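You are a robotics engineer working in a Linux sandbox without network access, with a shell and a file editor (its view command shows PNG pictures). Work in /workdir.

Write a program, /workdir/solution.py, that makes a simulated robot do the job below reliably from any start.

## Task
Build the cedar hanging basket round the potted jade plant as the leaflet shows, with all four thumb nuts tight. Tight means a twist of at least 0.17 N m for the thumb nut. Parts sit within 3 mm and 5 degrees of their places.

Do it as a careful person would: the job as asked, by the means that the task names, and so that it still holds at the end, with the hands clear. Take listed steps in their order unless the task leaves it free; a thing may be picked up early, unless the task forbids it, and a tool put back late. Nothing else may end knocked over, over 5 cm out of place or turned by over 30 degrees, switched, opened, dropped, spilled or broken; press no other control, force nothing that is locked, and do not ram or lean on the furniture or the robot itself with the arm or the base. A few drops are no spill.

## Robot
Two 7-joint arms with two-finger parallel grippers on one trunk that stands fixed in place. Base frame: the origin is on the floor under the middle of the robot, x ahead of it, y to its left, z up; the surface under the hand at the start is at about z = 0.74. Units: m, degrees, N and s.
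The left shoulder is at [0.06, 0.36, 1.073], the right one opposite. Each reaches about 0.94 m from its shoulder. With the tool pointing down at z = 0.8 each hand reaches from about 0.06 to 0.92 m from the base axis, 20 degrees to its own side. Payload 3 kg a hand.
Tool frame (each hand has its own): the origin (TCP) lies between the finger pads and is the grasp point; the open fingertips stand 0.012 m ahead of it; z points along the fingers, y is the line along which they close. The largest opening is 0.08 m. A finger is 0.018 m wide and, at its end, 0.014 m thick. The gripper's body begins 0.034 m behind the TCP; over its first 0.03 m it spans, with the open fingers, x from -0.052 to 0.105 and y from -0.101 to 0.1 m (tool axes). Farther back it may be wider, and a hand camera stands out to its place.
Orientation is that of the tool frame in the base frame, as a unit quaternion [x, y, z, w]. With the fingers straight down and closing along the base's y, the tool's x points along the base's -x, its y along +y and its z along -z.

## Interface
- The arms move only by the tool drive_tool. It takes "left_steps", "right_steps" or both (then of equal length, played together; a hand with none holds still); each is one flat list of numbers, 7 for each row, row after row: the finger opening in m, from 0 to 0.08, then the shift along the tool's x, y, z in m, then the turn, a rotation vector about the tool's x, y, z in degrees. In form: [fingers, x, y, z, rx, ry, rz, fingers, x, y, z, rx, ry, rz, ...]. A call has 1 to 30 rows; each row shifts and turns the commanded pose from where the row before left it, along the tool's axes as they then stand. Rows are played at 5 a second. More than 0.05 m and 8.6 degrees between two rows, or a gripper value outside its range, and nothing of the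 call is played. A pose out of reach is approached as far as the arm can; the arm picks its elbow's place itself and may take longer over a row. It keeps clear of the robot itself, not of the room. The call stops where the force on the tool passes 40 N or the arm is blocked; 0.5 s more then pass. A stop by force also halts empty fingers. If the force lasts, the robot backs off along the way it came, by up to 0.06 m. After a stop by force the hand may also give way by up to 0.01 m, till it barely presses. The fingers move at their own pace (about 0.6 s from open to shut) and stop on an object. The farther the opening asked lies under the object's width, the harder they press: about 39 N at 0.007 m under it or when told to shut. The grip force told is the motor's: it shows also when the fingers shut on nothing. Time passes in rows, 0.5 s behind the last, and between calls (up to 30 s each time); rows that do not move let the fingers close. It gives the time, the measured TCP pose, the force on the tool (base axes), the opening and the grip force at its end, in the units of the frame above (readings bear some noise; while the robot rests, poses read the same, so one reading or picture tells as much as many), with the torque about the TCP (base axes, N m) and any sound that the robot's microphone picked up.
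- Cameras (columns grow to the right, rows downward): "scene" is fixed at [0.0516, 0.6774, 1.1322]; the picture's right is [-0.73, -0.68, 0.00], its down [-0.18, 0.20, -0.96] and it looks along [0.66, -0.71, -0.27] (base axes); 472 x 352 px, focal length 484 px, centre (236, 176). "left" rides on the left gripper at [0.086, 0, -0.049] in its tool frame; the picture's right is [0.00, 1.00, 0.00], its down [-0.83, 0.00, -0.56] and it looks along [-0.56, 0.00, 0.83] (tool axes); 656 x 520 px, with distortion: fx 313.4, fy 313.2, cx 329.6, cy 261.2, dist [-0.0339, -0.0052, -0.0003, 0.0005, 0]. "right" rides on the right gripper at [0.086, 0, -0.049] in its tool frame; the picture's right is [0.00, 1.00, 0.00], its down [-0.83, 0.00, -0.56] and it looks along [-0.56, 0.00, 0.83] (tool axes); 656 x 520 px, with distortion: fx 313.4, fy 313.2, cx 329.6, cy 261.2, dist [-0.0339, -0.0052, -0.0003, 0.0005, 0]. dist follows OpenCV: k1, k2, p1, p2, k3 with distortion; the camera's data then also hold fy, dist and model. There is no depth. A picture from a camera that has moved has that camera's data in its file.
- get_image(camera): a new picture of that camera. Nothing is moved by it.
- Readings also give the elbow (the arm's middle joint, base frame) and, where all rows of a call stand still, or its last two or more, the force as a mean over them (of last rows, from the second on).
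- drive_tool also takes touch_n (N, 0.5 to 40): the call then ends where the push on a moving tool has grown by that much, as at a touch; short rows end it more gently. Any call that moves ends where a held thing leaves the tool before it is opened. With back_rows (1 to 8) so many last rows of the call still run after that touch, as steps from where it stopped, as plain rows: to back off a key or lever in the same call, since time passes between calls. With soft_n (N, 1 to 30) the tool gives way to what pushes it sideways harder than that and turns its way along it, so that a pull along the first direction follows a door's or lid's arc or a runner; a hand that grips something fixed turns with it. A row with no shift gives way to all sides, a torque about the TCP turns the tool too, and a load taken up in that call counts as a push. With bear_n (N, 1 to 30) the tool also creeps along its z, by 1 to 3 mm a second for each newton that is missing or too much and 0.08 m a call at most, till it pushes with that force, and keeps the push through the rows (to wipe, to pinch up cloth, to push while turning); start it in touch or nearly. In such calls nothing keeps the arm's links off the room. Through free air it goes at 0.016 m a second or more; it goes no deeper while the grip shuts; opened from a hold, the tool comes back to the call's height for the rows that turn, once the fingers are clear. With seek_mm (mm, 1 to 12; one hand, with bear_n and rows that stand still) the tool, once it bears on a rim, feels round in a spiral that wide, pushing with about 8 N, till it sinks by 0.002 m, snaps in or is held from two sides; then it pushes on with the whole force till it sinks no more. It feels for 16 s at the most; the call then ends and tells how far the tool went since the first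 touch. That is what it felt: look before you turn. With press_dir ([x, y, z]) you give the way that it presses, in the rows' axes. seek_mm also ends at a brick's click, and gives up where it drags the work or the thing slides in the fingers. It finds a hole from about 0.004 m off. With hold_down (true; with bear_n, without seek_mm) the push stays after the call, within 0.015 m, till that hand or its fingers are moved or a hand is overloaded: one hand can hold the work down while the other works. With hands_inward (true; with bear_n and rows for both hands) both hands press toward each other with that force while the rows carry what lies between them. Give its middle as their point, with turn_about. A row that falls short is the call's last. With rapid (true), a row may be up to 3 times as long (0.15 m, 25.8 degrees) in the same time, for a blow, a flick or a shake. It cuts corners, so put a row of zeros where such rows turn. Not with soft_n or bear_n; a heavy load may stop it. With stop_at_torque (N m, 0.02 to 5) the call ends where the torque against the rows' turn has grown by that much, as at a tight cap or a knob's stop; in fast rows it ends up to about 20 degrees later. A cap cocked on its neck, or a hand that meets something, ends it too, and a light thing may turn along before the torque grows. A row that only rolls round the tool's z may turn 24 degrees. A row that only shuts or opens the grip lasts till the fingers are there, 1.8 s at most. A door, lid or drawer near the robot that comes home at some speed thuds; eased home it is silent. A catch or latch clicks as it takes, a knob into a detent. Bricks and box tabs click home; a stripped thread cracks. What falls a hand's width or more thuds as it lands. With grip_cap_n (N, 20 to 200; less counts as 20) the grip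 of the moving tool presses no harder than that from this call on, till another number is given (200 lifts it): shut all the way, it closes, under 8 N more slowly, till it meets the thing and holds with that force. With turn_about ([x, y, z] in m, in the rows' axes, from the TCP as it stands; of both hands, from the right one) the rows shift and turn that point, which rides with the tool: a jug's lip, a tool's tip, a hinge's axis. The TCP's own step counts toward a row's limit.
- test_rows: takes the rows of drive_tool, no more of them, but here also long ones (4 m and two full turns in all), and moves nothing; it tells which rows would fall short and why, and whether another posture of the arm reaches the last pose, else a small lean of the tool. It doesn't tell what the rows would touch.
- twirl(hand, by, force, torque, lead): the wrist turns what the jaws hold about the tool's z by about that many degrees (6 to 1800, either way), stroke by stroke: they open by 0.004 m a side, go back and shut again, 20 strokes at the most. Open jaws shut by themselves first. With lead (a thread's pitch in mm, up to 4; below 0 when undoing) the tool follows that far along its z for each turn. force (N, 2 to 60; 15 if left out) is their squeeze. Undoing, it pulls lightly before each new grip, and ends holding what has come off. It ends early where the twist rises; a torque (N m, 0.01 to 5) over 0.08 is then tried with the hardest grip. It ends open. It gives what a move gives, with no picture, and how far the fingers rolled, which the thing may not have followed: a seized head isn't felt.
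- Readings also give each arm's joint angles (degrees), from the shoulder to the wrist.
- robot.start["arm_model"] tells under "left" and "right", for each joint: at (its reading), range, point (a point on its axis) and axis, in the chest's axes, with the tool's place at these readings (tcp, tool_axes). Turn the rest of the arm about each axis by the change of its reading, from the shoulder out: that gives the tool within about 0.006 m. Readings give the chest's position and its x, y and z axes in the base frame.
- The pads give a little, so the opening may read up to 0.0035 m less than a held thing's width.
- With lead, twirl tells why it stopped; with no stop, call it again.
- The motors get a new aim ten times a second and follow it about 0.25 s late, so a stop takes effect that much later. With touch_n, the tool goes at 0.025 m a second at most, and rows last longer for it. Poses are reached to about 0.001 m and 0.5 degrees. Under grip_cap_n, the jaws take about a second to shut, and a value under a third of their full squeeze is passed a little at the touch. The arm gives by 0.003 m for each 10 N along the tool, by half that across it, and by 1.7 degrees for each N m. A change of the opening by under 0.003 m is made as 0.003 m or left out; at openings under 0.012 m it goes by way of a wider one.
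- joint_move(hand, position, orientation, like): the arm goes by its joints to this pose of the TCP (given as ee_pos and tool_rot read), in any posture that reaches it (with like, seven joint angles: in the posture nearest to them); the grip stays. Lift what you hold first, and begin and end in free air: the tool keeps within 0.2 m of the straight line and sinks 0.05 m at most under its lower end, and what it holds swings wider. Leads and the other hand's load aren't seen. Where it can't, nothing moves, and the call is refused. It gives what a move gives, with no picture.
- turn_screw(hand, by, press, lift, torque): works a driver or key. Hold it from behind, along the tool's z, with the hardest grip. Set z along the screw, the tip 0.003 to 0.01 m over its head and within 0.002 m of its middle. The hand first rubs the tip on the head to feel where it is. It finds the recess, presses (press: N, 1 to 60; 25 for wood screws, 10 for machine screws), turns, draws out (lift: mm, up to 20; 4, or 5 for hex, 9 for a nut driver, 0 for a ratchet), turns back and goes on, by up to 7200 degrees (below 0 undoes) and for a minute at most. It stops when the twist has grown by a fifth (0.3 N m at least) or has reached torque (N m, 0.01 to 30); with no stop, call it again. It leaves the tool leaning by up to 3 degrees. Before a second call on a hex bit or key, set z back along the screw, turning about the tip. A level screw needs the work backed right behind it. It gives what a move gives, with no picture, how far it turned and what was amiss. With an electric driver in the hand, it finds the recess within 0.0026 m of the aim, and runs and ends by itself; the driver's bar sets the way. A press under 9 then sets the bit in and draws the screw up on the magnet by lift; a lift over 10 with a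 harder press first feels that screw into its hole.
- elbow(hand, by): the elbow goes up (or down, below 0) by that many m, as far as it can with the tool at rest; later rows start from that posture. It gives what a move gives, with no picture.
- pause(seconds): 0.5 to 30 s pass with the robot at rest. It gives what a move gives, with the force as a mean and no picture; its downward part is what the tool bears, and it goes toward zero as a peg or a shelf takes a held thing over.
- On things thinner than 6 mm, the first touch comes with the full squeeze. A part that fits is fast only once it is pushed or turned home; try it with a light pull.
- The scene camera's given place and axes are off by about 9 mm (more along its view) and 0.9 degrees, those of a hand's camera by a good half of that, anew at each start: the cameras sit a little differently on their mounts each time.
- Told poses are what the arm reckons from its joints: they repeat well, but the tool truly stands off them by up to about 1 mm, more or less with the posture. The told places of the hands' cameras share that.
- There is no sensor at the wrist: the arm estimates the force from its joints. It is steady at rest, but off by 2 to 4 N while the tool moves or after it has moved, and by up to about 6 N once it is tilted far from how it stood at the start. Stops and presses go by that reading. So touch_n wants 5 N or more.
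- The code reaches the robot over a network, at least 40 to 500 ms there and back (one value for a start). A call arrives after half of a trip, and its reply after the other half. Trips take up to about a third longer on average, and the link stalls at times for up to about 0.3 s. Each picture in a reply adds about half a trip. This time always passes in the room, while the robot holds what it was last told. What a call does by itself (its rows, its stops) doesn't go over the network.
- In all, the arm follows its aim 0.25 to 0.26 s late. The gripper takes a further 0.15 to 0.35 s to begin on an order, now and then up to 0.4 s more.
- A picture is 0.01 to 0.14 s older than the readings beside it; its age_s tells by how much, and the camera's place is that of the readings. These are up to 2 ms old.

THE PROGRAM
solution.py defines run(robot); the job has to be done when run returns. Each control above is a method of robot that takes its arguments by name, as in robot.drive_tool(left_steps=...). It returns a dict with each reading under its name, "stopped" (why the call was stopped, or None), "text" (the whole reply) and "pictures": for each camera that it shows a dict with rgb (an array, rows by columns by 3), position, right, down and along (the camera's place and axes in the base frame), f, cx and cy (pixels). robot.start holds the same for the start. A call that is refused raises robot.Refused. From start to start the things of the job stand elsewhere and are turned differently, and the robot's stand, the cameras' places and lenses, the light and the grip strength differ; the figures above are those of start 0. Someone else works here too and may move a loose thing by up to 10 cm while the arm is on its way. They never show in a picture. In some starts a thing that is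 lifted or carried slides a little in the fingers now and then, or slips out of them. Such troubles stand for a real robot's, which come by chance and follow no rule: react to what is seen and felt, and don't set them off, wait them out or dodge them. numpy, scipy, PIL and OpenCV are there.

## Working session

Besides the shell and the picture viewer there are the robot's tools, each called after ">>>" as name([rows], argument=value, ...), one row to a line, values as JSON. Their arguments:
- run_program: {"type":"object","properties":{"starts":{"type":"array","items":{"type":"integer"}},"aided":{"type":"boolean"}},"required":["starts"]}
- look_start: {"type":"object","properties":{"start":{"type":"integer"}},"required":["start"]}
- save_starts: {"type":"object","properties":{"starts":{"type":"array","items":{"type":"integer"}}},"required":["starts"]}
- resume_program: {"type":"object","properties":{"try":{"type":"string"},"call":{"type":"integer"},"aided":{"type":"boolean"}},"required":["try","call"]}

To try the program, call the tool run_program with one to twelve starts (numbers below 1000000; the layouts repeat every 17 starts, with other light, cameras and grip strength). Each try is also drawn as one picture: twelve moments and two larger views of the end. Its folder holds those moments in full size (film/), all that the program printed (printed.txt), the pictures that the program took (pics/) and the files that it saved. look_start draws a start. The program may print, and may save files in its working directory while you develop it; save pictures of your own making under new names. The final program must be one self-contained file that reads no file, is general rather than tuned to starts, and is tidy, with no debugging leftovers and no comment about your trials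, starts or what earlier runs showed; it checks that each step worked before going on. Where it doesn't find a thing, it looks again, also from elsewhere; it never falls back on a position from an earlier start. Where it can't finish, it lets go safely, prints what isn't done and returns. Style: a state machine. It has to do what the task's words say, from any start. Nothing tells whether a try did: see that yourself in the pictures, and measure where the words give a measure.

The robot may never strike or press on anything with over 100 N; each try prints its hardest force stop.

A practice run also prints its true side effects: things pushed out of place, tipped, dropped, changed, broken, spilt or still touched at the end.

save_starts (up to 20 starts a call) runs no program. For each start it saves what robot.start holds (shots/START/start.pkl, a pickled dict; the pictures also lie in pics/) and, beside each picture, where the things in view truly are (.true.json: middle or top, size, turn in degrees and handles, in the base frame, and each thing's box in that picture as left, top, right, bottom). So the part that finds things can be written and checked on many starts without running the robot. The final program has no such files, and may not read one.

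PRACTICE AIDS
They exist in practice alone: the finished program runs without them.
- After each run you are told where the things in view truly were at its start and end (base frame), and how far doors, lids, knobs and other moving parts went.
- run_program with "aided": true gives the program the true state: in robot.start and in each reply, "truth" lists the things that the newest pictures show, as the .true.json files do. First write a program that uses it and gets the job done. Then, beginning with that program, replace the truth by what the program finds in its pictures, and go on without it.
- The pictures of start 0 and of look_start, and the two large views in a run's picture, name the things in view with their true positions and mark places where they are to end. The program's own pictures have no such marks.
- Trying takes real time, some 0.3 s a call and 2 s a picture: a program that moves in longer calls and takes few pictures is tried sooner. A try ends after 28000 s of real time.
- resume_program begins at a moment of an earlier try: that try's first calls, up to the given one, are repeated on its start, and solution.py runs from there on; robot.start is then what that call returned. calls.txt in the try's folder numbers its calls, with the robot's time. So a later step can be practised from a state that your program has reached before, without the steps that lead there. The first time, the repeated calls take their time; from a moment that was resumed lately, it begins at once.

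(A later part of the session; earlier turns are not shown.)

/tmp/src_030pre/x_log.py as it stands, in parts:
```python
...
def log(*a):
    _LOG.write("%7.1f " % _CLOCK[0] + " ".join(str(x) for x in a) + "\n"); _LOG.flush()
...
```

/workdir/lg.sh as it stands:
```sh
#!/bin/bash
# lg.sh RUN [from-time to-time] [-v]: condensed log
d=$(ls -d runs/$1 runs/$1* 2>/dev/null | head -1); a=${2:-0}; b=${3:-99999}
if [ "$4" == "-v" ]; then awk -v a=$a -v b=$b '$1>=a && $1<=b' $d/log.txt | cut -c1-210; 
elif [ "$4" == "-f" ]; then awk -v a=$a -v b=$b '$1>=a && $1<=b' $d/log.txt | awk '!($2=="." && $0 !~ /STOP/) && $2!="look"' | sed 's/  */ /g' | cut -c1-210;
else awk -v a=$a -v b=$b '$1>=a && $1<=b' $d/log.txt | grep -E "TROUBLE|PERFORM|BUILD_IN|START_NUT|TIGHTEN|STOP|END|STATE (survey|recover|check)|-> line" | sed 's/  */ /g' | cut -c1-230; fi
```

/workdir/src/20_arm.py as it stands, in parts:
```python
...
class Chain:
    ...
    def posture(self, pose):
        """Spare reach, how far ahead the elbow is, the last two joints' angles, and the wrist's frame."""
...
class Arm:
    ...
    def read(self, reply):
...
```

View /workdir/v/m.png

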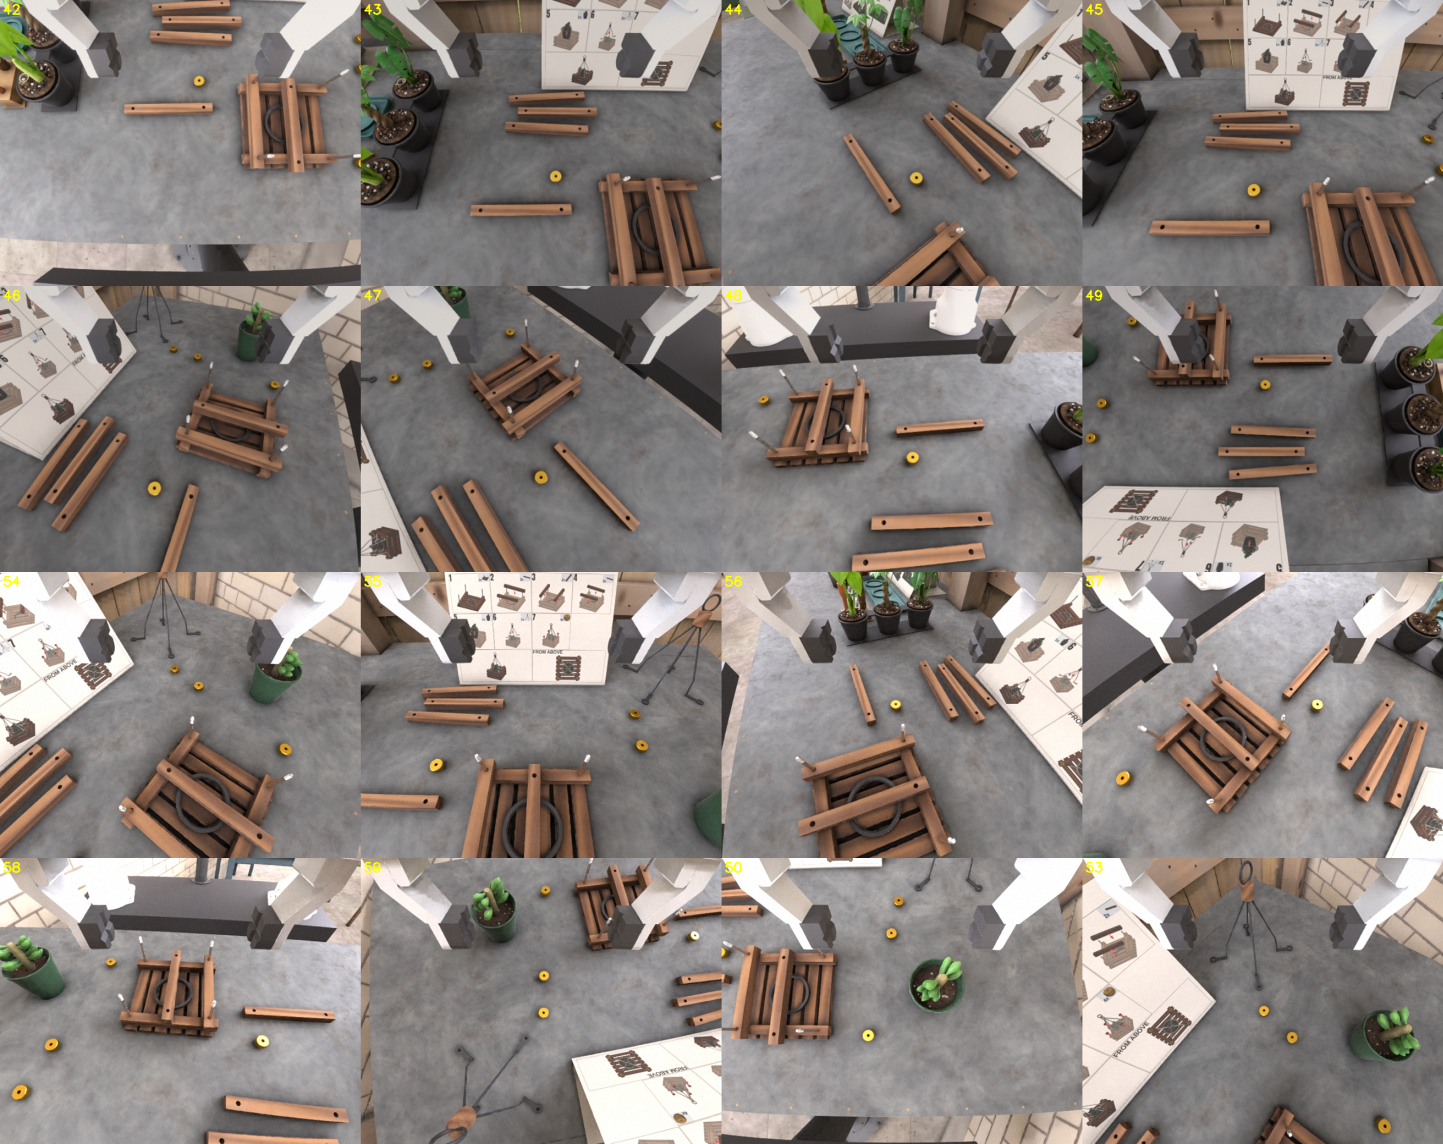

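```bash
cd /workdir; cat > t_routes.py <<'E'
import re,sys,numpy as np
for run in sys.argv[1:]:
    L=open('runs/%s/log.txt'%run).read().split('\n'); print(run)
    for i,l in enumerate(L):
        if 'START_NUT' in l or 'BUILD_IN' in l:
            out=[];t0=None
            for m in L[i+1:i+80]:
                if 'STATE' in m or '-> line_up' in m: break
                if ' . ' in m:
                    p=[float(x) for x in re.search(r'\[([^]]*)\]',m).group(1).split()]; g=int(re.search(r' g(\d+)',m).group(1)); t=float(m.split()[0])
                    if g>10 and m.split()[3]==l.split()[2][0]:
                        t0=t0 or t
                        out.append("%.1fs(%.2f %.2f %.2f %s)"%(t-t0,*p,re.search(r'yaw (\S+)',m).group(1).split('.')[0]))
            print("  ",l.split()[2][0],l.split()[4],*out[1:7])
E
python3 t_routes.py 029_start11 029_start15 029_start8
```

```text
029_start11
   l slat 2.4s(0.60 0.20 0.78 -86) 5.9s(0.57 -0.06 0.88 -89) 9.1s(0.49 -0.06 0.87 -89)
   l slat 2.3s(0.73 0.14 0.78 -88) 6.5s(0.57 -0.06 0.90 -90) 8.1s(0.57 -0.06 0.88 -90) 11.3s(0.65 -0.05 0.87 -89)
   l slat 2.3s(0.45 0.15 0.78 -37) 6.6s(0.57 -0.06 0.90 0) 8.1s(0.57 -0.06 0.88 0) 11.2s(0.57 0.02 0.87 0)
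   l slat 2.3s(0.68 0.19 0.78 -99) 3.8s(0.68 0.19 0.78 -99) 8.3s(0.57 -0.06 0.90 -179) 9.6s(0.57 -0.06 0.90 -179) 11.1s(0.57 -0.06 0.88 -179) 14.3s(0.58 -0.14 0.87 -179)
   l slat 2.4s(0.79 0.12 0.78 -93) 7.0s(0.57 -0.06 0.90 -89) 8.6s(0.57 -0.06 0.88 -89) 11.9s(0.65 -0.05 0.87 -89)
   l slat 2.4s(0.80 0.18 0.78 -88) 7.0s(0.57 -0.06 0.90 -89) 8.3s(0.57 -0.06 0.90 -89) 9.8s(0.57 -0.06 0.88 -89) 13.1s(0.49 -0.06 0.87 -89)
   r plant 2.3s(0.63 -0.32 0.89 -11) 6.5s(0.57 -0.06 1.01 0) 8.1s(0.57 -0.06 0.99 0) 10.5s(0.57 -0.06 0.98 0)
   r hanger 2.4s(0.80 -0.46 0.99 100) 7.7s(0.57 -0.06 1.19 90) 9.6s(0.57 -0.06 1.09 90) 12.3s(0.57 -0.06 1.08 90)
   r nut 2.3s(0.42 -0.18 0.78 80) 6.3s(0.62 -0.14 0.90 97) 7.8s(0.62 -0.14 0.88 97) 10.6s(0.65 -0.14 0.87 98) 13.1s(0.65 -0.14 0.87 97)
   l nut 2.3s(0.55 0.16 0.78 -100) 6.3s(0.68 0.01 0.91 -102) 7.9s(0.68 0.01 0.88 -102) 10.6s(0.65 0.02 0.87 -102)
   r nut 2.3s(0.42 -0.12 0.78 19) 6.3s(0.51 0.05 0.90 -25) 7.3s(0.51 0.05 0.90 -25) 8.9s(0.51 0.05 0.88 -26) 11.6s(0.49 0.02 0.87 -26)
   r nut 2.3s(0.60 -0.40 0.78 40) 6.9s(0.46 -0.11 0.90 47) 8.5s(0.46 -0.11 0.88 47) 11.2s(0.49 -0.14 0.87 47)
029_start15
   l slat 2.2s(0.62 0.10 0.78 -97) 5.5s(0.55 -0.14 0.88 -99) 8.3s(0.47 -0.12 0.87 -99)
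   r slat 2.2s(0.48 0.09 0.78 135) 3.4s(0.48 0.09 0.78 135) 6.9s(0.55 -0.14 0.88 80) 8.3s(0.55 -0.14 0.88 80) 11.1s(0.63 -0.16 0.87 80)
   l slat 2.3s(0.71 0.09 0.78 -86) 6.8s(0.55 -0.14 0.90 -9) 8.2s(0.55 -0.14 0.88 -9) 11.2s(0.56 -0.06 0.87 -9)
   l slat 2.2s(0.77 0.11 0.78 88) 9.4s(0.61 -0.07 0.90 -110) 12.6s(0.55 -0.14 0.90 170) 13.7s(0.55 -0.14 0.90 170) 15.1s(0.55 -0.14 0.88 170) 18.2s(0.54 -0.22 0.87 170)
   l slat 2.2s(0.75 0.09 0.78 -80) 6.4s(0.55 -0.14 0.90 -99) 7.5s(0.55 -0.14 0.90 -99) 8.9s(0.55 -0.14 0.88 -99) 11.9s(0.47 -0.12 0.87 -99)
   r slat 2.2s(0.69 0.06 0.78 118) 6.3s(0.55 -0.14 0.90 80) 7.8s(0.55 -0.14 0.88 79) 10.6s(0.63 -0.16 0.87 79)
   r plant 2.2s(0.48 -0.42 0.89 42) 6.3s(0.55 -0.14 1.01 -9) 7.8s(0.55 -0.14 0.99 -9) 10.0s(0.55 -0.14 0.98 -9)
   r hanger 2.2s(0.79 -0.50 0.99 103) 7.1s(0.55 -0.14 1.19 80) 8.9s(0.55 -0.14 1.10 80) 11.3s(0.55 -0.14 1.09 80) 13.7s(0.55 -0.14 1.09 80) 16.1s(0.55 -0.14 1.09 80)
   r nut 2.2s(0.63 -0.33 0.78 79) 5.3s(0.58 -0.23 0.90 90) 6.8s(0.58 -0.23 0.88 90) 9.2s(0.62 -0.23 0.87 90) 11.5s(0.61 -0.23 0.87 90)
   l nut 2.2s(0.45 0.03 0.78 -100) 3.5s(0.45 0.03 0.78 -100) 7.2s(0.68 -0.09 0.91 -107) 8.3s(0.68 -0.09 0.91 -107) 9.7s(0.68 -0.09 0.88 -108) 12.2s(0.64 -0.08 0.87 -108)
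   r nut 2.3s(0.60 -0.39 0.78 -20) 3.6s(0.60 -0.39 0.78 -20) 8.8s(0.51 -0.01 1.12 -32) 11.5s(0.51 -0.01 0.88 -32) 13.9s(0.49 -0.04 0.87 -32) 16.4s(0.49 -0.04 0.87 -32)
   r nut 2.2s(0.70 -0.34 0.78 40) 6.6s(0.44 -0.17 0.97 37) 7.5s(0.44 -0.17 0.97 37) 9.4s(0.43 -0.17 0.88 37) 11.9s(0.45 -0.19 0.87 37) 14.1s(0.45 -0.19 0.87 37)
029_start8
   l slat 2.4s(0.51 0.15 0.78 -45) 6.1s(0.51 -0.06 0.88 -95) 7.2s(0.51 -0.06 0.88 -95) 10.4s(0.43 -0.05 0.87 -95)
   l slat 2.3s(0.65 0.20 0.78 -91) 6.7s(0.51 -0.06 0.89 -95) 7.8s(0.51 -0.06 0.89 -95) 9.3s(0.51 -0.06 0.88 -95) 12.3s(0.59 -0.06 0.87 -94)
   r slat 2.3s(0.78 -0.21 0.78 -179) 6.8s(0.51 -0.06 0.90 174) 8.3s(0.51 -0.06 0.88 174) 11.5s(0.51 -0.14 0.87 174)
   l slat 2.4s(0.75 0.11 0.78 -82) 7.2s(0.51 -0.06 0.90 -5) 8.7s(0.51 -0.06 0.88 -5) 12.0s(0.51 0.02 0.87 -5)
   l slat 2.3s(0.81 0.17 0.78 -92) 7.1s(0.51 -0.06 0.90 -95) 8.7s(0.51 -0.06 0.88 -95) 11.9s(0.59 -0.06 0.87 -95)
   l slat 2.3s(0.75 0.15 0.78 -44) 6.6s(0.61 -0.08 0.90 -95) 7.9s(0.61 -0.08 0.90 -95) 9.5s(0.61 -0.08 0.88 -95) 12.5s(0.53 -0.07 0.87 -96)
   r plant 2.3s(0.54 -0.40 0.89 -17) 7.0s(0.61 -0.08 1.01 -5) 8.5s(0.61 -0.08 0.99 -5) 11.0s(0.61 -0.08 0.98 -5)
   r hanger 2.4s(0.81 -0.50 0.99 103) 7.7s(0.61 -0.08 1.20 84) 9.7s(0.61 -0.08 1.09 84) 12.3s(0.61 -0.08 1.08 84)
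   r nut 2.4s(0.69 -0.33 0.78 79) 6.2s(0.65 -0.16 0.93 79) 7.9s(0.65 -0.16 0.88 79) 10.7s(0.68 -0.16 0.87 79)
   l nut 2.3s(0.57 0.18 0.78 -99) 6.6s(0.73 -0.01 0.91 -100) 8.1s(0.73 -0.01 0.88 -100) 10.9s(0.70 -0.01 0.87 -100)
   r nut 2.4s(0.75 -0.33 0.78 -20) 8.5s(0.56 0.04 1.12 -30) 11.3s(0.56 0.04 0.88 -30) 14.0s(0.54 0.01 0.87 -30)
   r nut 2.3s(0.86 -0.36 0.77 40) 7.8s(0.49 -0.12 0.97 41) 9.7s(0.49 -0.12 0.88 42) 12.4s(0.52 -0.14 0.86 41) 15.0s(0.52 -0.14 0.87 41)
```

```bash
cd /workdir
cat t_plan.py; ./lg.sh 029_start8 440 620 -f | cut -c1-190; ./lg.sh 029_start0 815 850 -f | cut -c1-190
```

```text
from dev import *
from t_find import draw
import time
SH={s.name:s for s in (FLOOR,SLAT,NUT,PLANT,HANGER)}
def world_of(d):
    w=pickle.load(open(d+"/world.pkl","rb")); arms=[Arm(FakeRobot(),h) for h in HANDS]
    fixed=w["leaves"]; fixed=fixed[fixed[:,0]>0.5]
    return World(arms,w["level"],[Thing(SH[n],Pose(p,R)) for n,p,R in w["things"]],w["free"]&(GRID[...,0]>NEAREST),fixed)
FAILS=[]
def say(m,t): return "%s:%s%s(%.2f,%.2f)>(%.2f,%.2f)%s"%(m.arm.name[0],m.grip.use.name[0] if not t else "*",m.thing.shape.name[0],*m.thing.pose.p[:2],*m.goal.p[:2],"")
def simulate(W,out,verbose=True):
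    site=None; ims=[]; slow=0
    for n in range(45):
        t=time.time(); shape=next((s for s in (SLAT,PLANT,HANGER,NUT) if W.loose(s)),None)
        if shape is None: break
        final=False
        m=None if W.built() else W.toward_site()
        if m:
            if m.thing is W.floor: out.append("[%.0f]"%m.goal.yaw); W.goal=None
            elif not W.goal: out.append("tidy")
        elif shape is NUT:
            seat,st=W.next_rod(); out.append("<%d>"%max(s.width for s in st))
            m,final=W.toward(W.loose(NUT),W.nut_goals(seat,st))
        else: m,final=W.toward(W.loose(shape),W.seat_goals(shape))
        dt=time.time()-t; slow+=dt
        out.append(say(m,final)+("{%.0fs}"%dt if dt>3 else ""))
        for a in W.arms:
            if a is not m.arm: a.pose=a.parking
        a=m.arm; a.opening=a.width=m.grip.opening
        try:
            W.route(a,(m.thing.pose@m.grip.pose).raised(HOVER)); a.pose=(m.thing.pose@m.grip.pose).raised(0.02)
            if m.grip.use in (Use.BUILD,Use.CARRY):
                a.pose=m.thing.pose@m.grip.pose; m.thing.rest_on(a); a.load=m.thing
                W.route(a,(m.goal@m.grip.pose).raised(0.09 if final else 0.02))
        except Trouble as e: out.append("!!ROUTE%d"%(a.load is not None)); FAILS.append((a,a.pose,a.load,m))
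        a.load=None; m.thing.base=None; m.thing.pose=m.goal; a.pose=(m.goal@m.grip.pose).raised(HOVER)
        if final: m.thing.rest_on(W.floor)
    print(n,"moves, plan %.0fs:"%slow," ".join(out) if verbose else "")
if __name__=="__main__":
    ims=[]
    print({s.name:[sum(g.use is u for g in G) for u in Use] for s,G in GRIPS.items()})
    for d in sorted(sum([glob.glob("runs/%s*" % a) for a in sys.argv[1:]], [])):
        print(d[-7:],end=" "); 
        out=[]; W=world_of(d)
        try: simulate(W,out)
        except Exception as e:
            print(" ".join(out),"\n   FAIL",repr(e)); pickle.dump([(t.shape.name,t.place.p,t.place.R,t.base is not None) for t in W.things],open("v/fail%s.pkl"%d.split("start")[1],"wb"))
        ims.append(draw(W.things,W.free,W.fixed))
    mont(ims,min(3,len(ims)),"v/m.png")
 440.5 fit floor [74] 0.85/310 by [ 0.1 -0.3 0.4] [0. 0. 0.1] ERR [ 0.3 -0.1 0.8] yaw -0.2 tilt 0.0/0
 440.5 fit floor [74] 0.79/225 by [ 0. 0.1 -0.1] [0. 0. 0.] ERR [0.4 0.1 0.7] yaw -0.2 tilt 0.0/0
 440.5 fit slat [74] 0.81/42 by [0.1 0.3 0.7] [ 0. 0.5 -0.3] ERR [ 0.6 -0. 0.6] yaw -0.2 tilt 0.5/0
 440.5 fit slat [74] 0.79/43 by [0. 0. 0.2] [0. 0.2 0. ] ERR [ 0.6 -0. 0.8] yaw -0.2 tilt 0.7/0
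 440.5 STATE slats call 219
 440.5 PERFORM left RAKE slat [0.8345 0.1652 0.7494] yaw 88 -> [0.8045 0.1662 0.7494] yaw 88 open 0.060
 446.5 fit slat [75] 1.00/102 by [-0.5 -0.4 0.4] [0. 0. 0.1] ERR [-0. -0.2 -0.3] yaw 0.3 tilt 0.0/0
 446.5 fit slat [75] 1.00/102 by [ 0. 0. -0.] [ 0. 0. -0.] ERR [-0. -0.2 -0.3] yaw 0.3 tilt 0.0/0
 451.1 fit slat [76] 0.92/37 by [0.4 1.2 0.2] [ 0. 0. -0.1] ERR [ 0.4 1. -0.1] yaw 0.2 tilt 0.0/0
 451.1 fit slat [75, 76] 0.98/138 by [-0.5 -1.2 0. ] [0. 0. 0.1] ERR [-0.1 -0.2 -0.1] yaw 0.3 tilt 0.0/0
 456.9 fit slat [77] 0.13/99 by [ -9.6 -18.4 0. ] [ 0. 0. 25.] ERR [-6.7 -9.2 -0.1] yaw -4.7 tilt 0.0/0
 456.9 fit slat [77] 0.04/98 by [-5.1 -5.1 0. ] [0. 0. 3.] ERR [-3.1 2.7 -0.1] yaw -21.7 tilt 0.0/0
 456.9 fit slat [77] 0.00/95 by [-12.7 -28.8 0. ] [ 0. 0. 18.4] ERR [-11.3 -22.5 -0.1] yaw -1.3 tilt 0.0/0
 456.9 fit slat [77] 0.65/102 by [-0.8 -6.1 0. ] [ 0. 0. 14.4] ERR [-0. -1.5 -0.1] yaw -0.3 tilt 0.0/0
 456.9 fit slat [77] 1.00/102 by [-0.3 -2.8 0. ] [0. 0. 9.5] ERR [-0. 0.2 -0.1] yaw -0.2 tilt 0.0/0
 456.9 fit slat [77] 1.00/102 by [-0.1 -1.2 0. ] [0. 0. 4.5] ERR [-0. 0.2 -0.1] yaw -0.2 tilt 0.0/0
 456.9 fit slat [77] 1.00/102 by [0.1 0.5 0. ] [ 0. 0. -0.5] ERR [-0. 0.2 -0.1] yaw -0.2 tilt 0.0/0
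 456.9 fit slat [77] 1.00/102 by [0.1 2.2 0. ] [ 0. 0. -5.5] ERR [-0. 0.2 -0.1] yaw -0.2 tilt 0.0/0
 456.9 fit slat [77] 1.00/102 by [-0. 3.9 0. ] [ 0. 0. -10.5] ERR [-0. 0.2 -0.1] yaw -0.2 tilt 0.0/0
 456.9 fit slat [77] 0.75/102 by [-0.3 4.9 0. ] [ 0. 0. -15.6] ERR [ 0. -0.5 -0.1] yaw -0.3 tilt 0.0/0
 456.9 fit slat [77] 0.70/102 by [-0.8 5.9 0. ] [ 0. 0. -20.6] ERR [-0. -1.1 -0.1] yaw -0.3 tilt 0.0/0
 456.9 fit slat [77] 0.55/102 by [-1.6 0.1 0. ] [ 0. 0. -25.5] ERR [-0.3 -8.5 -0.1] yaw -0.2 tilt 0.0/0
 456.9 fit slat [77] 0.93/102 by [-2. 10.3 0. ] [ 0. 0. -30.5] ERR [ 0. 0.2 -0.1] yaw -0.2 tilt 0.0/0
 456.9 STATE slats call 228
 456.9 BUILD_IN left BUILD slat [0.807 0.1662 0.7499] yaw 88 -> [ 0.59 -0.0672 0.8222] yaw 85 open 0.032
 461.8 fit slat [78] 0.98/96 by [-0.2 -0.2 0. ] [ 0. 0. -0.] ERR [-0.2 -0.1 -0.1] yaw -0.2 tilt 0.0/0
 461.8 fit slat [78] 0.98/96 by [-0. 0. 0.1] [0. 0. 0.] ERR [-0.2 -0. 0. ] yaw -0.2 tilt 0.0/0
 461.8 fit slat [78] 0.99/96 by [ 0. -0. 0.] [ 0. 0. -0.] ERR [-0.2 -0. 0.1] yaw -0.2 tilt 0.0/0
 466.3 fit slat [79] 1.00/55 by [-0.1 0.2 0. ] [0. 0. 0.] ERR [-0.2 0.2 0.1] yaw -0.2 tilt 0.0/0
 466.3 fit slat [78, 79] 0.99/151 by [ 0. -0. 0.] [ 0. 0. -0.] ERR [-0.2 0.1 0.1] yaw -0.2 tilt 0.0/0
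 470.6 fit slat held 0.98/41 by [-0.1 0.1 0.6] [-0.7 -0. -0.1] ERR [0.1 0. 0.9] yaw -0.1 tilt 0.3/0
 470.6 fit slat held 1.00/41 by [-0.1 0.4 6.6] [ 0.7 -0.1 -0.1] ERR [ 0.2 0.2 -1.2] yaw -0.1 tilt 1.1/0
 470.6 fit slat held 0.98/42 by [0.2 1. 9.8] [ 3.9 -0.4 0. ] ERR [ 0.4 0.9 -6. ] yaw -0.0 tilt 4.3/0
 470.6 LINE_UP 
 477.0 fit slat held 1.00/31 by [-0.1 -0. 0.4] [-0.3 0. -0.1] ERR [-0.1 -0.2 0.9] yaw -0.1 tilt 0.5/1
 477.0 fit slat held 0.97/32 by [0.6 0.5 3.8] [ 2.6 -0.5 0.3] ERR [ 0.6 0.3 -3.7] yaw 0.2 tilt 2.7/1
 477.0 fit slat held 0.89/35 by [1.4 1.4 6.3] [ 6.1 -1.6 0.6] ERR [ 1.4 1.1 -9.2] yaw 0.6 tilt 6.3/1
 477.0 fit floor [81] 0.79/364 by [ 0.1 -0.1 -0.4] [ 0. 0. -0.] ERR [ 0.4 -0. 0.3] yaw -0.2 tilt 0.0/0
 477.0 fit floor [81] 0.69/227 by [-0. -0. 0.1] [ 0. 0. -0.] ERR [ 0.4 -0. 0.5] yaw -0.2 tilt 0.0/0
 480.2 fit slat held 1.00/31 by [-0.1 -0.1 0.6] [-0.4 -0. -0. ] ERR [-0.3 -0.5 1.9] yaw -0.2 tilt 0.8/1
 480.2 fit slat held 1.00/32 by [0.6 0.4 4. ] [ 2.4 -0.5 0.3] ERR [ 0.4 -0. -2.8] yaw 0.2 tilt 2.2/1
 480.2 fit slat held 0.89/36 by [1.3 1.2 6.4] [ 5.9 -1.6 0.6] ERR [ 1.1 0.8 -8.4] yaw 0.5 tilt 5.9/1
 480.2 fit floor [82] 0.71/231 by [ 0. 0.4 -0. ] [0. 0. 0.1] ERR [0.5 0.4 0.5] yaw -0.1 tilt 0.0/0
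 480.2 fit floor [81, 82] 0.65/395 by [-0. -0.3 -0. ] [ 0. 0. -0.1] ERR [0.4 0. 0.5] yaw -0.2 tilt 0.0/0
 480.2 -> line_up [-0.35 0.19 0. ]
 483.7 fit slat held 1.00/29 by [-0. -0. 0.3] [-0.2 0. -0. ] ERR [ 0.3 -0.2 1.6] yaw -0.2 tilt 0.9/1
 483.7 fit slat held 1.00/30 by [0.6 0.4 3.7] [ 2.6 -0.5 0.3] ERR [ 0.9 0.2 -3.1] yaw 0.1 tilt 2.0/1
 483.7 fit slat held 1.00/33 by [0.9 1. 7.5] [ 5.3 -1.2 0.4] ERR [ 1.2 0.8 -7.2] yaw 0.2 tilt 4.7/1
 492.3 fit floor [84] 0.79/363 by [-0. 0.1 -0. ] [ 0. 0. -0.] ERR [0.4 0.1 0.5] yaw -0.3 tilt 0.0/0
 492.3 fit floor [84] 0.72/271 by [0. 0.1 0. ] [ 0. 0. -0.1] ERR [0.4 0.2 0.5] yaw -0.3 tilt 0.0/0
 492.3 fit slat [84] 0.93/70 by [ 0.2 -0.1 1.2] [ 1.4 -0.4 0.1] ERR [ 0.5 -0.6 1.2] yaw -0.1 tilt 1.4/0
 492.3 fit slat [84] 0.92/66 by [ 0. -0.1 0.2] [ 0.2 -0.2 0. ] ERR [ 0.5 -0.7 1.4] yaw -0.1 tilt 1.7/0
 492.3 STATE slats call 247
 492.3 PERFORM left RAKE slat [0.9037 0.0924 0.7494] yaw 93 -> [0.8338 0.0888 0.7494] yaw 93 open 0.000
 498.4 fit slat [85] 0.92/53 by [-1.6 -1.3 -0.6] [0. 0. 0.1] ERR [-0.9 -0.9 -1.2] yaw 0.0 tilt 0.0/0
 498.4 fit slat [85] 0.91/54 by [-0.1 -0.4 -0.4] [0. 0. 0.] ERR [-1. -1.3 -1.6] yaw 0.0 tilt 0.0/0
 503.1 fit slat [86] 0.83/24 by [-0. -0. 0.1] [ 0. 0. -0.1] ERR [-1.1 -1.3 -1.6] yaw -0.0 tilt 0.0/0
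 503.1 fit slat [85, 86] 0.88/78 by [ 0. 0. -0.] [0. 0. 0.1] ERR [-1.1 -1.3 -1.6] yaw 0.1 tilt 0.0/0
 510.7 fit slat [] 0.00/0 by [0. 0. 0.] [0. 0. 0.] ERR [-66. 17.9 -1.6] yaw -51.9 tilt 0.0/0
 510.7 fit slat [87] 0.00/13 by [0. 0. 0.] [0. 0. 0.] ERR [-60.2 13.7 -1.6] yaw -46.9 tilt 0.0/0
 510.7 fit slat [87] 0.00/19 by [0. 0. 0.] [0. 0. 0.] ERR [-54.1 10.1 -1.6] yaw -41.9 tilt 0.0/0
 510.7 fit slat [87] 0.00/37 by [0. 0. 0.] [0. 0. 0.] ERR [-47.6 7. -1.6] yaw -36.9 tilt 0.0/0
 510.7 fit slat [87] 0.00/54 by [0. 0. 0.] [0. 0. 0.] ERR [-40.9 4.5 -1.6] yaw -31.9 tilt 0.0/0
 510.7 fit slat [87] 0.00/57 by [0. 0. 0.] [0. 0. 0.] ERR [-34. 2.6 -1.6] yaw -26.9 tilt 0.0/0
 510.7 fit slat [87] 0.00/58 by [0. 0. 0.] [0. 0. 0.] ERR [-27. 1.3 -1.6] yaw -21.9 tilt 0.0/0
 510.7 fit slat [87] 0.00/59 by [0. 0. 0.] [0. 0. 0.] ERR [-19.8 0.6 -1.6] yaw -16.9 tilt 0.0/0
 510.7 fit slat [87] 0.42/65 by [ 8.4 -2.9 0. ] [ 0. 0. 11.6] ERR [-4.3 -2.4 -1.6] yaw -0.4 tilt 0.0/0
 510.7 fit slat [87] 0.20/65 by [1.7 0.6 0. ] [0. 0. 3.3] ERR [-3.9 1.8 -1.6] yaw -3.6 tilt 0.0/0
 510.7 fit slat [87] 0.95/66 by [-2. -3.2 0. ] [0. 0. 1.7] ERR [-0.5 -0.9 -1.6] yaw -0.3 tilt 0.0/0
 510.7 fit slat [87] 0.00/67 by [ 0.1 -0.8 0. ] [ 0. 0. -0.7] ERR [ 8.6 3.3 -1.6] yaw 2.4 tilt 0.0/0
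 510.7 fit slat [87] 0.00/68 by [0. 0. 0.] [0. 0. 0.] ERR [15.2 6.5 -1.6] yaw 8.1 tilt 0.0/0
 510.7 STATE slats call 256
 510.7 TROUBLE no way to take the slat | slats:2186 build:2181 toward:1526
 510.7 STATE recover call 256
 515.1 STATE survey call 258
 589.1 floor [ 0.5098 -0.0598 0.74 ] -95 0 
 589.1 slat [ 0.5898 -0.0671 0.782 ] 85 0 built
 589.1 slat [ 0.4304 -0.0524 0.782 ] 85 0 built
 589.1 slat [0.5181 0.0201 0.802 ] 175 0 built
 589.1 slat [ 0.5025 -0.1391 0.802 ] -5 0 built
 589.1 slat [ 0.5899 -0.0675 0.822 ] 85 0 built
 589.1 plant [ 0.5387 -0.4025 0.7394] -108 0 
 589.1 hanger [ 0.8069 -0.5048 0.7394] 103 0 
 589.1 slat [0.8625 0.0866 0.7484] 115 0 
 589.1 nut [ 0.6899 -0.3307 0.7474] 0 0 
 589.1 nut [0.5704 0.1798 0.7474] -0 0 
 589.1 nut [ 0.7484 -0.3296 0.7474] -0 0 
 589.1 nut [ 0.8636 -0.3592 0.7474] -0 0 
 589.1 STATE upright call 296
 589.1 STATE site call 296
 589.1 PERFORM right SLIDE floor [ 0.5098 -0.0598 0.74 ] yaw -95 -> [ 0.61 -0.08 0.7394] yaw -95 open 0.032
 602.0 fit floor [106] 0.78/411 by [-0.3 -0.4 -1. ] [ 0. 0. -0.] ERR [-0.5 -0.2 -0.5] yaw -0.2 tilt 0.0/0
 602.0 fit floor [106] 0.72/285 by [-0. -0.1 -0.1] [0. 0. 0.1] ERR [-0.6 -0.3 -0.6] yaw -0.2 tilt 0.0/0
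 606.8 fit floor [107] 0.73/278 by [-0.1 0.1 -0.2] [ 0. 0. -0.] ERR [-0.7 -0.1 -0.7] yaw -0.2 tilt 0.0/0
 606.8 fit floor [106, 107] 0.70/479 by [ 0. -0. -0.2] [0. 0. 0.] ERR [-0.7 -0.2 -0.9] yaw -0.2 tilt 0.0/0
 615.9 fit floor [108] 0.82/415 by [ 0.5 1.4 -0.6] [ 0. 0. -0.5] ERR [-1.4 -0.4 -0.7] yaw 0.5 tilt 0.0/0
 615.9 fit floor [108] 0.77/287 by [ 0.2 -0. 0.1] [ 0. 0. -0.] ERR [-1.2 -0.4 -0.5] yaw 0.5 tilt 0.0/0
 615.9 STATE site call 305
 615.9 STATE slats call 305
 615.9 PERFORM left RAKE slat [0.8625 0.0866 0.7484] yaw 115 -> [0.7989 0.0573 0.7484] yaw 115 open 0.000
 815.9 fit slat [166] 1.00/70 by [-0.6 -0.5 0. ] [ 0. 0. -0.1] ERR [ 0.4 0. -0.7] yaw 0.1 tilt 90.0/90
 815.9 fit slat [166] 1.00/70 by [-0. -0.1 -0.2] [-0. -0. -0.] ERR [ 0.4 -0.1 -0.9] yaw 0.1 tilt 90.0/90
 815.9 fit slat [166] 1.00/70 by [-0. -0. -0.] [ 0. -0. 0.] ERR [ 0.4 -0.1 -0.9] yaw 0.1 tilt 90.0/90
 820.3 fit slat [167] 1.00/56 by [-0.4 -0.6 -0.1] [ 0. 0. -0.] ERR [ 0. -0.7 -1. ] yaw 0.1 tilt 90.0/90
 820.3 fit slat [166, 167] 1.00/126 by [0.2 0.3 0.1] [ 0. -0. 0.1] ERR [ 0.2 -0.3 -0.9] yaw 0.2 tilt 90.0/90
 824.1 fit slat held 0.95/38 by [-0.1 -0.5 -0. ] [-0. -0. -0.] ERR [ 0.3 -1.5 -1.2] yaw 0.3 tilt 89.8/90
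 824.1 fit slat held 0.92/38 by [-0.1 -1.9 7.9] [-0.4 0.1 0.1] ERR [ 0.3 -2.9 -1.3] yaw 0.4 tilt 90.0/90
 824.1 fit slat held 0.19/52 by [ 1.5 -0.1 2.3] [-1.4 -0.1 0.9] ERR [ 2. -1.2 -14.9] yaw 1.3 tilt 89.8/90
 830.0 fit slat held 0.92/39 by [ 0. 0.2 -0.1] [-0. -0. 0.1] ERR [-0.4 1.2 -1. ] yaw 11.5 tilt 90.0/90
 830.0 fit slat held 0.92/38 by [0. 0.2 6.5] [-0.4 -0.1 0. ] ERR [-0.4 1.2 -2.4] yaw 16.3 tilt 90.0/90
 830.0 fit slat held 0.83/36 by [0. 0. 0.1] [-0.2 0. -0. ] ERR [ -0.4 1.1 -16.8] yaw 10.9 tilt 90.0/90
 836.8 fit slat [170] 0.97/39 by [-0. 0.7 0. ] [-0. -0. -0.1] ERR [-0.3 0.8 -0.7] yaw -84.4 tilt 90.0/90
 836.8 STATE upright call 451
 836.8 PERFORM left CARRY slat [0.5997 0.1508 0.8393] yaw -174 -> [0.6 0.15 0.7493] yaw 30 open 0.045
 843.5 fit slat [171] 0.81/53 by [-0.4 -1.5 0. ] [-0. 0. 1.1] ERR [-0.7 -0.6 -0.7] yaw -83.3 tilt 90.0/90
 843.5 fit slat [] 0.00/0 by [0. 0. 0.] [0. 0. 0.] ERR [ 95.2 10.2 -90.7] yaw -84.4 tilt 0.0/90
 843.5 fit slat [] 0.00/0 by [0. 0. 0.] [0. 0. 0.] ERR [ 83.3 9. -90.7] yaw -84.4 tilt 0.0/90
 843.5 fit slat [] 0.00/0 by [0. 0. 0.] [0. 0. 0.] ERR [ 71.3 7.9 -90.7] yaw -84.4 tilt 0.0/90
 843.5 fit slat [] 0.00/0 by [0. 0. 0.] [0. 0. 0.] ERR [ 59.4 6.7 -90.7] yaw -84.4 tilt 0.0/90
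 843.5 fit slat [] 0.00/0 by [0. 0. 0.] [0. 0. 0.] ERR [ 47.5 5.5 -90.7] yaw -84.4 tilt 0.0/90
 843.5 fit slat [] 0.00/0 by [0. 0. 0.] [0. 0. 0.] ERR [ 35.5 4.3 -90.7] yaw -84.4 tilt 0.0/90
 843.5 fit slat [] 0.00/0 by [0. 0. 0.] [0. 0. 0.] ERR [ 23.6 3.2 -90.7] yaw -84.4 tilt 0.0/90
 843.5 fit slat [] 0.00/0 by [0. 0. 0.] [0. 0. 0.] ERR [ 11.6 2. -90.7] yaw -84.4 tilt 0.0/90
 843.5 fit slat [171] 0.19/31 by [ 0.3 -0.6 0. ] [ 0. 0. -0.8] ERR [ -0. 0.3 -90.7] yaw -85.2 tilt 0.0/90
 843.5 fit slat [171] 0.23/35 by [ 0. -0.8 0. ] [ 0. 0. -1.1] ERR [-12.2 -1.2 -90.7] yaw -85.5 tilt 0.0/90
 843.5 fit slat [171] 0.24/37 by [ 0.1 -0.9 0. ] [ 0. 0. -1.3] ERR [-24.1 -2.4 -90.7] yaw -85.7 tilt 0.0/90
 843.5 fit slat [171] 0.27/41 by [ 0.1 -0.5 0. ] [ 0. 0. -1.3] ERR [-36.1 -3.2 -90.7] yaw -85.7 tilt 0.0/90
 843.5 fit slat [171] 0.29/45 by [ 0.1 -0.4 0. ] [ 0. 0. -1.5] ERR [-48. -4.3 -90.7] yaw -85.9 tilt 0.0/90
 843.5 fit slat [171] 0.29/48 by [ 0. -0.2 0. ] [ 0. 0. -1.6] ERR [-60. -5.2 -90.7] yaw -86.0 tilt 0.0/90
 843.5 fit slat [171] 0.31/51 by [-0. 0.1 0. ] [ 0. 0. -1.7] ERR [-72. -6.1 -90.7] yaw -86.1 tilt 0.0/90
 843.5 fit slat [171] 0.33/55 by [-0. 0.5 0. ] [ 0. 0. -1.7] ERR [-83.9 -6.9 -90.7] yaw -86.1 tilt 0.0/90
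 843.5 fit slat [171] 0.34/59 by [-0.1 0.9 0. ] [ 0. 0. -1.7] ERR [-95.9 -7.7 -90.7] yaw -86.1 tilt 0.0/90
 843.5 fit slat [] 0.00/0 by [0. 0. 0.] [0. 0. 0.] ERR [ 95.2 10.2 -90.7] yaw -84.4 tilt 90.0/90
 843.5 fit slat [] 0.00/0 by [0. 0. 0.] [0. 0. 0.] ERR [ 83.3 9. -90.7] yaw -84.4 tilt 90.0/90
 843.5 fit slat [] 0.00/0 by [0. 0. 0.] [0. 0. 0.] ERR [ 71.3 7.9 -90.7] yaw -84.4 tilt 90.0/90
 843.5 fit slat [] 0.00/0 by [0. 0. 0.] [0. 0. 0.] ERR [ 59.4 6.7 -90.7] yaw -84.4 tilt 90.0/90
 843.5 fit slat [] 0.00/0 by [0. 0. 0.] [0. 0. 0.] ERR [ 47.5 5.5 -90.7] yaw -84.4 tilt 90.0/90
 843.5 fit slat [] 0.00/0 by [0. 0. 0.] [0. 0. 0.] ERR [ 35.5 4.3 -90.7] yaw -84.4 tilt 90.0/90
 843.5 fit slat [] 0.00/0 by [0. 0. 0.] [0. 0. 0.] ERR [ 23.6 3.2 -90.7] yaw -84.4 tilt 90.0/90
 843.5 fit slat [] 0.00/0 by [0. 0. 0.] [0. 0. 0.] ERR [ 11.6 2. -90.7] yaw -84.4 tilt 90.0/90
 843.5 fit slat [171] 0.40/15 by [ 0.3 -0.6 0. ] [-0. 0. -0.9] ERR [ -0. 0.2 -90.7] yaw -85.3 tilt 90.0/90
 843.5 fit slat [171] 0.42/19 by [-0.1 -0.8 0. ] [-0. 0. -1.1] ERR [-12.3 -1.2 -90.7] yaw -85.5 tilt 90.0/90
 843.5 fit slat [171] 0.45/22 by [-0. -0.7 0. ] [ 0. 0. -1.2] ERR [-24.2 -2.2 -90.7] yaw -85.6 tilt 90.0/90
 843.5 fit slat [171] 0.46/26 by [ 0.1 -0.6 0. ] [ 0. -0. -1.4] ERR [-36. -3.3 -90.7] yaw -85.8 tilt 90.0/90
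 843.5 fit slat [171] 0.45/29 by [ 0.1 -0.4 0. ] [ 0. -0. -1.5] ERR [-48. -4.3 -90.7] yaw -85.9 tilt 90.0/90
 843.5 fit slat [171] 0.45/33 by [ 0. -0.3 0. ] [ 0. 0. -1.6] ERR [-60. -5.3 -90.7] yaw -86.0 tilt 90.0/90
 843.5 fit slat [171] 0.47/36 by [-0. 0.1 0. ] [-0. -0. -1.7] ERR [-72. -6.1 -90.7] yaw -86.1 tilt 90.0/90
 843.5 fit slat [171] 0.46/39 by [-0. 0.5 0. ] [-0. 0. -1.7] ERR [-83.9 -6.9 -90.7] yaw -86.1 tilt 90.0/90
 843.5 fit slat [171] 0.47/43 by [-0.1 0.9 0. ] [-0. 0. -1.7] ERR [-95.9 -7.7 -90.7] yaw -86.1 tilt 90.0/90
 843.5 fit slat [171] 0.81/53 by [-0.4 0.1 -0.2] [ 0. -0. -0.6] ERR [-1.1 -0.5 -0.9] yaw -83.9 tilt 90.0/90
 843.5 fit slat [171] 0.81/53 by [-0. 0. -0.] [ 0. -0. -0.] ERR [-1.1 -0.5 -0.9] yaw -83.9 tilt 90.0/90
 848.0 fit slat [172] 0.27/56 by [13.4 -2. 0.7] [-0. 0. 0.] ERR [12.3 -2.5 -0.3] yaw -83.8 tilt 90.0/90
 848.0 TROUBLE the slat is not where it should be | upright:2167 perform:1848 take:1807 reach_for:1796 locate:1745
 848.0 STATE recover call 456
```

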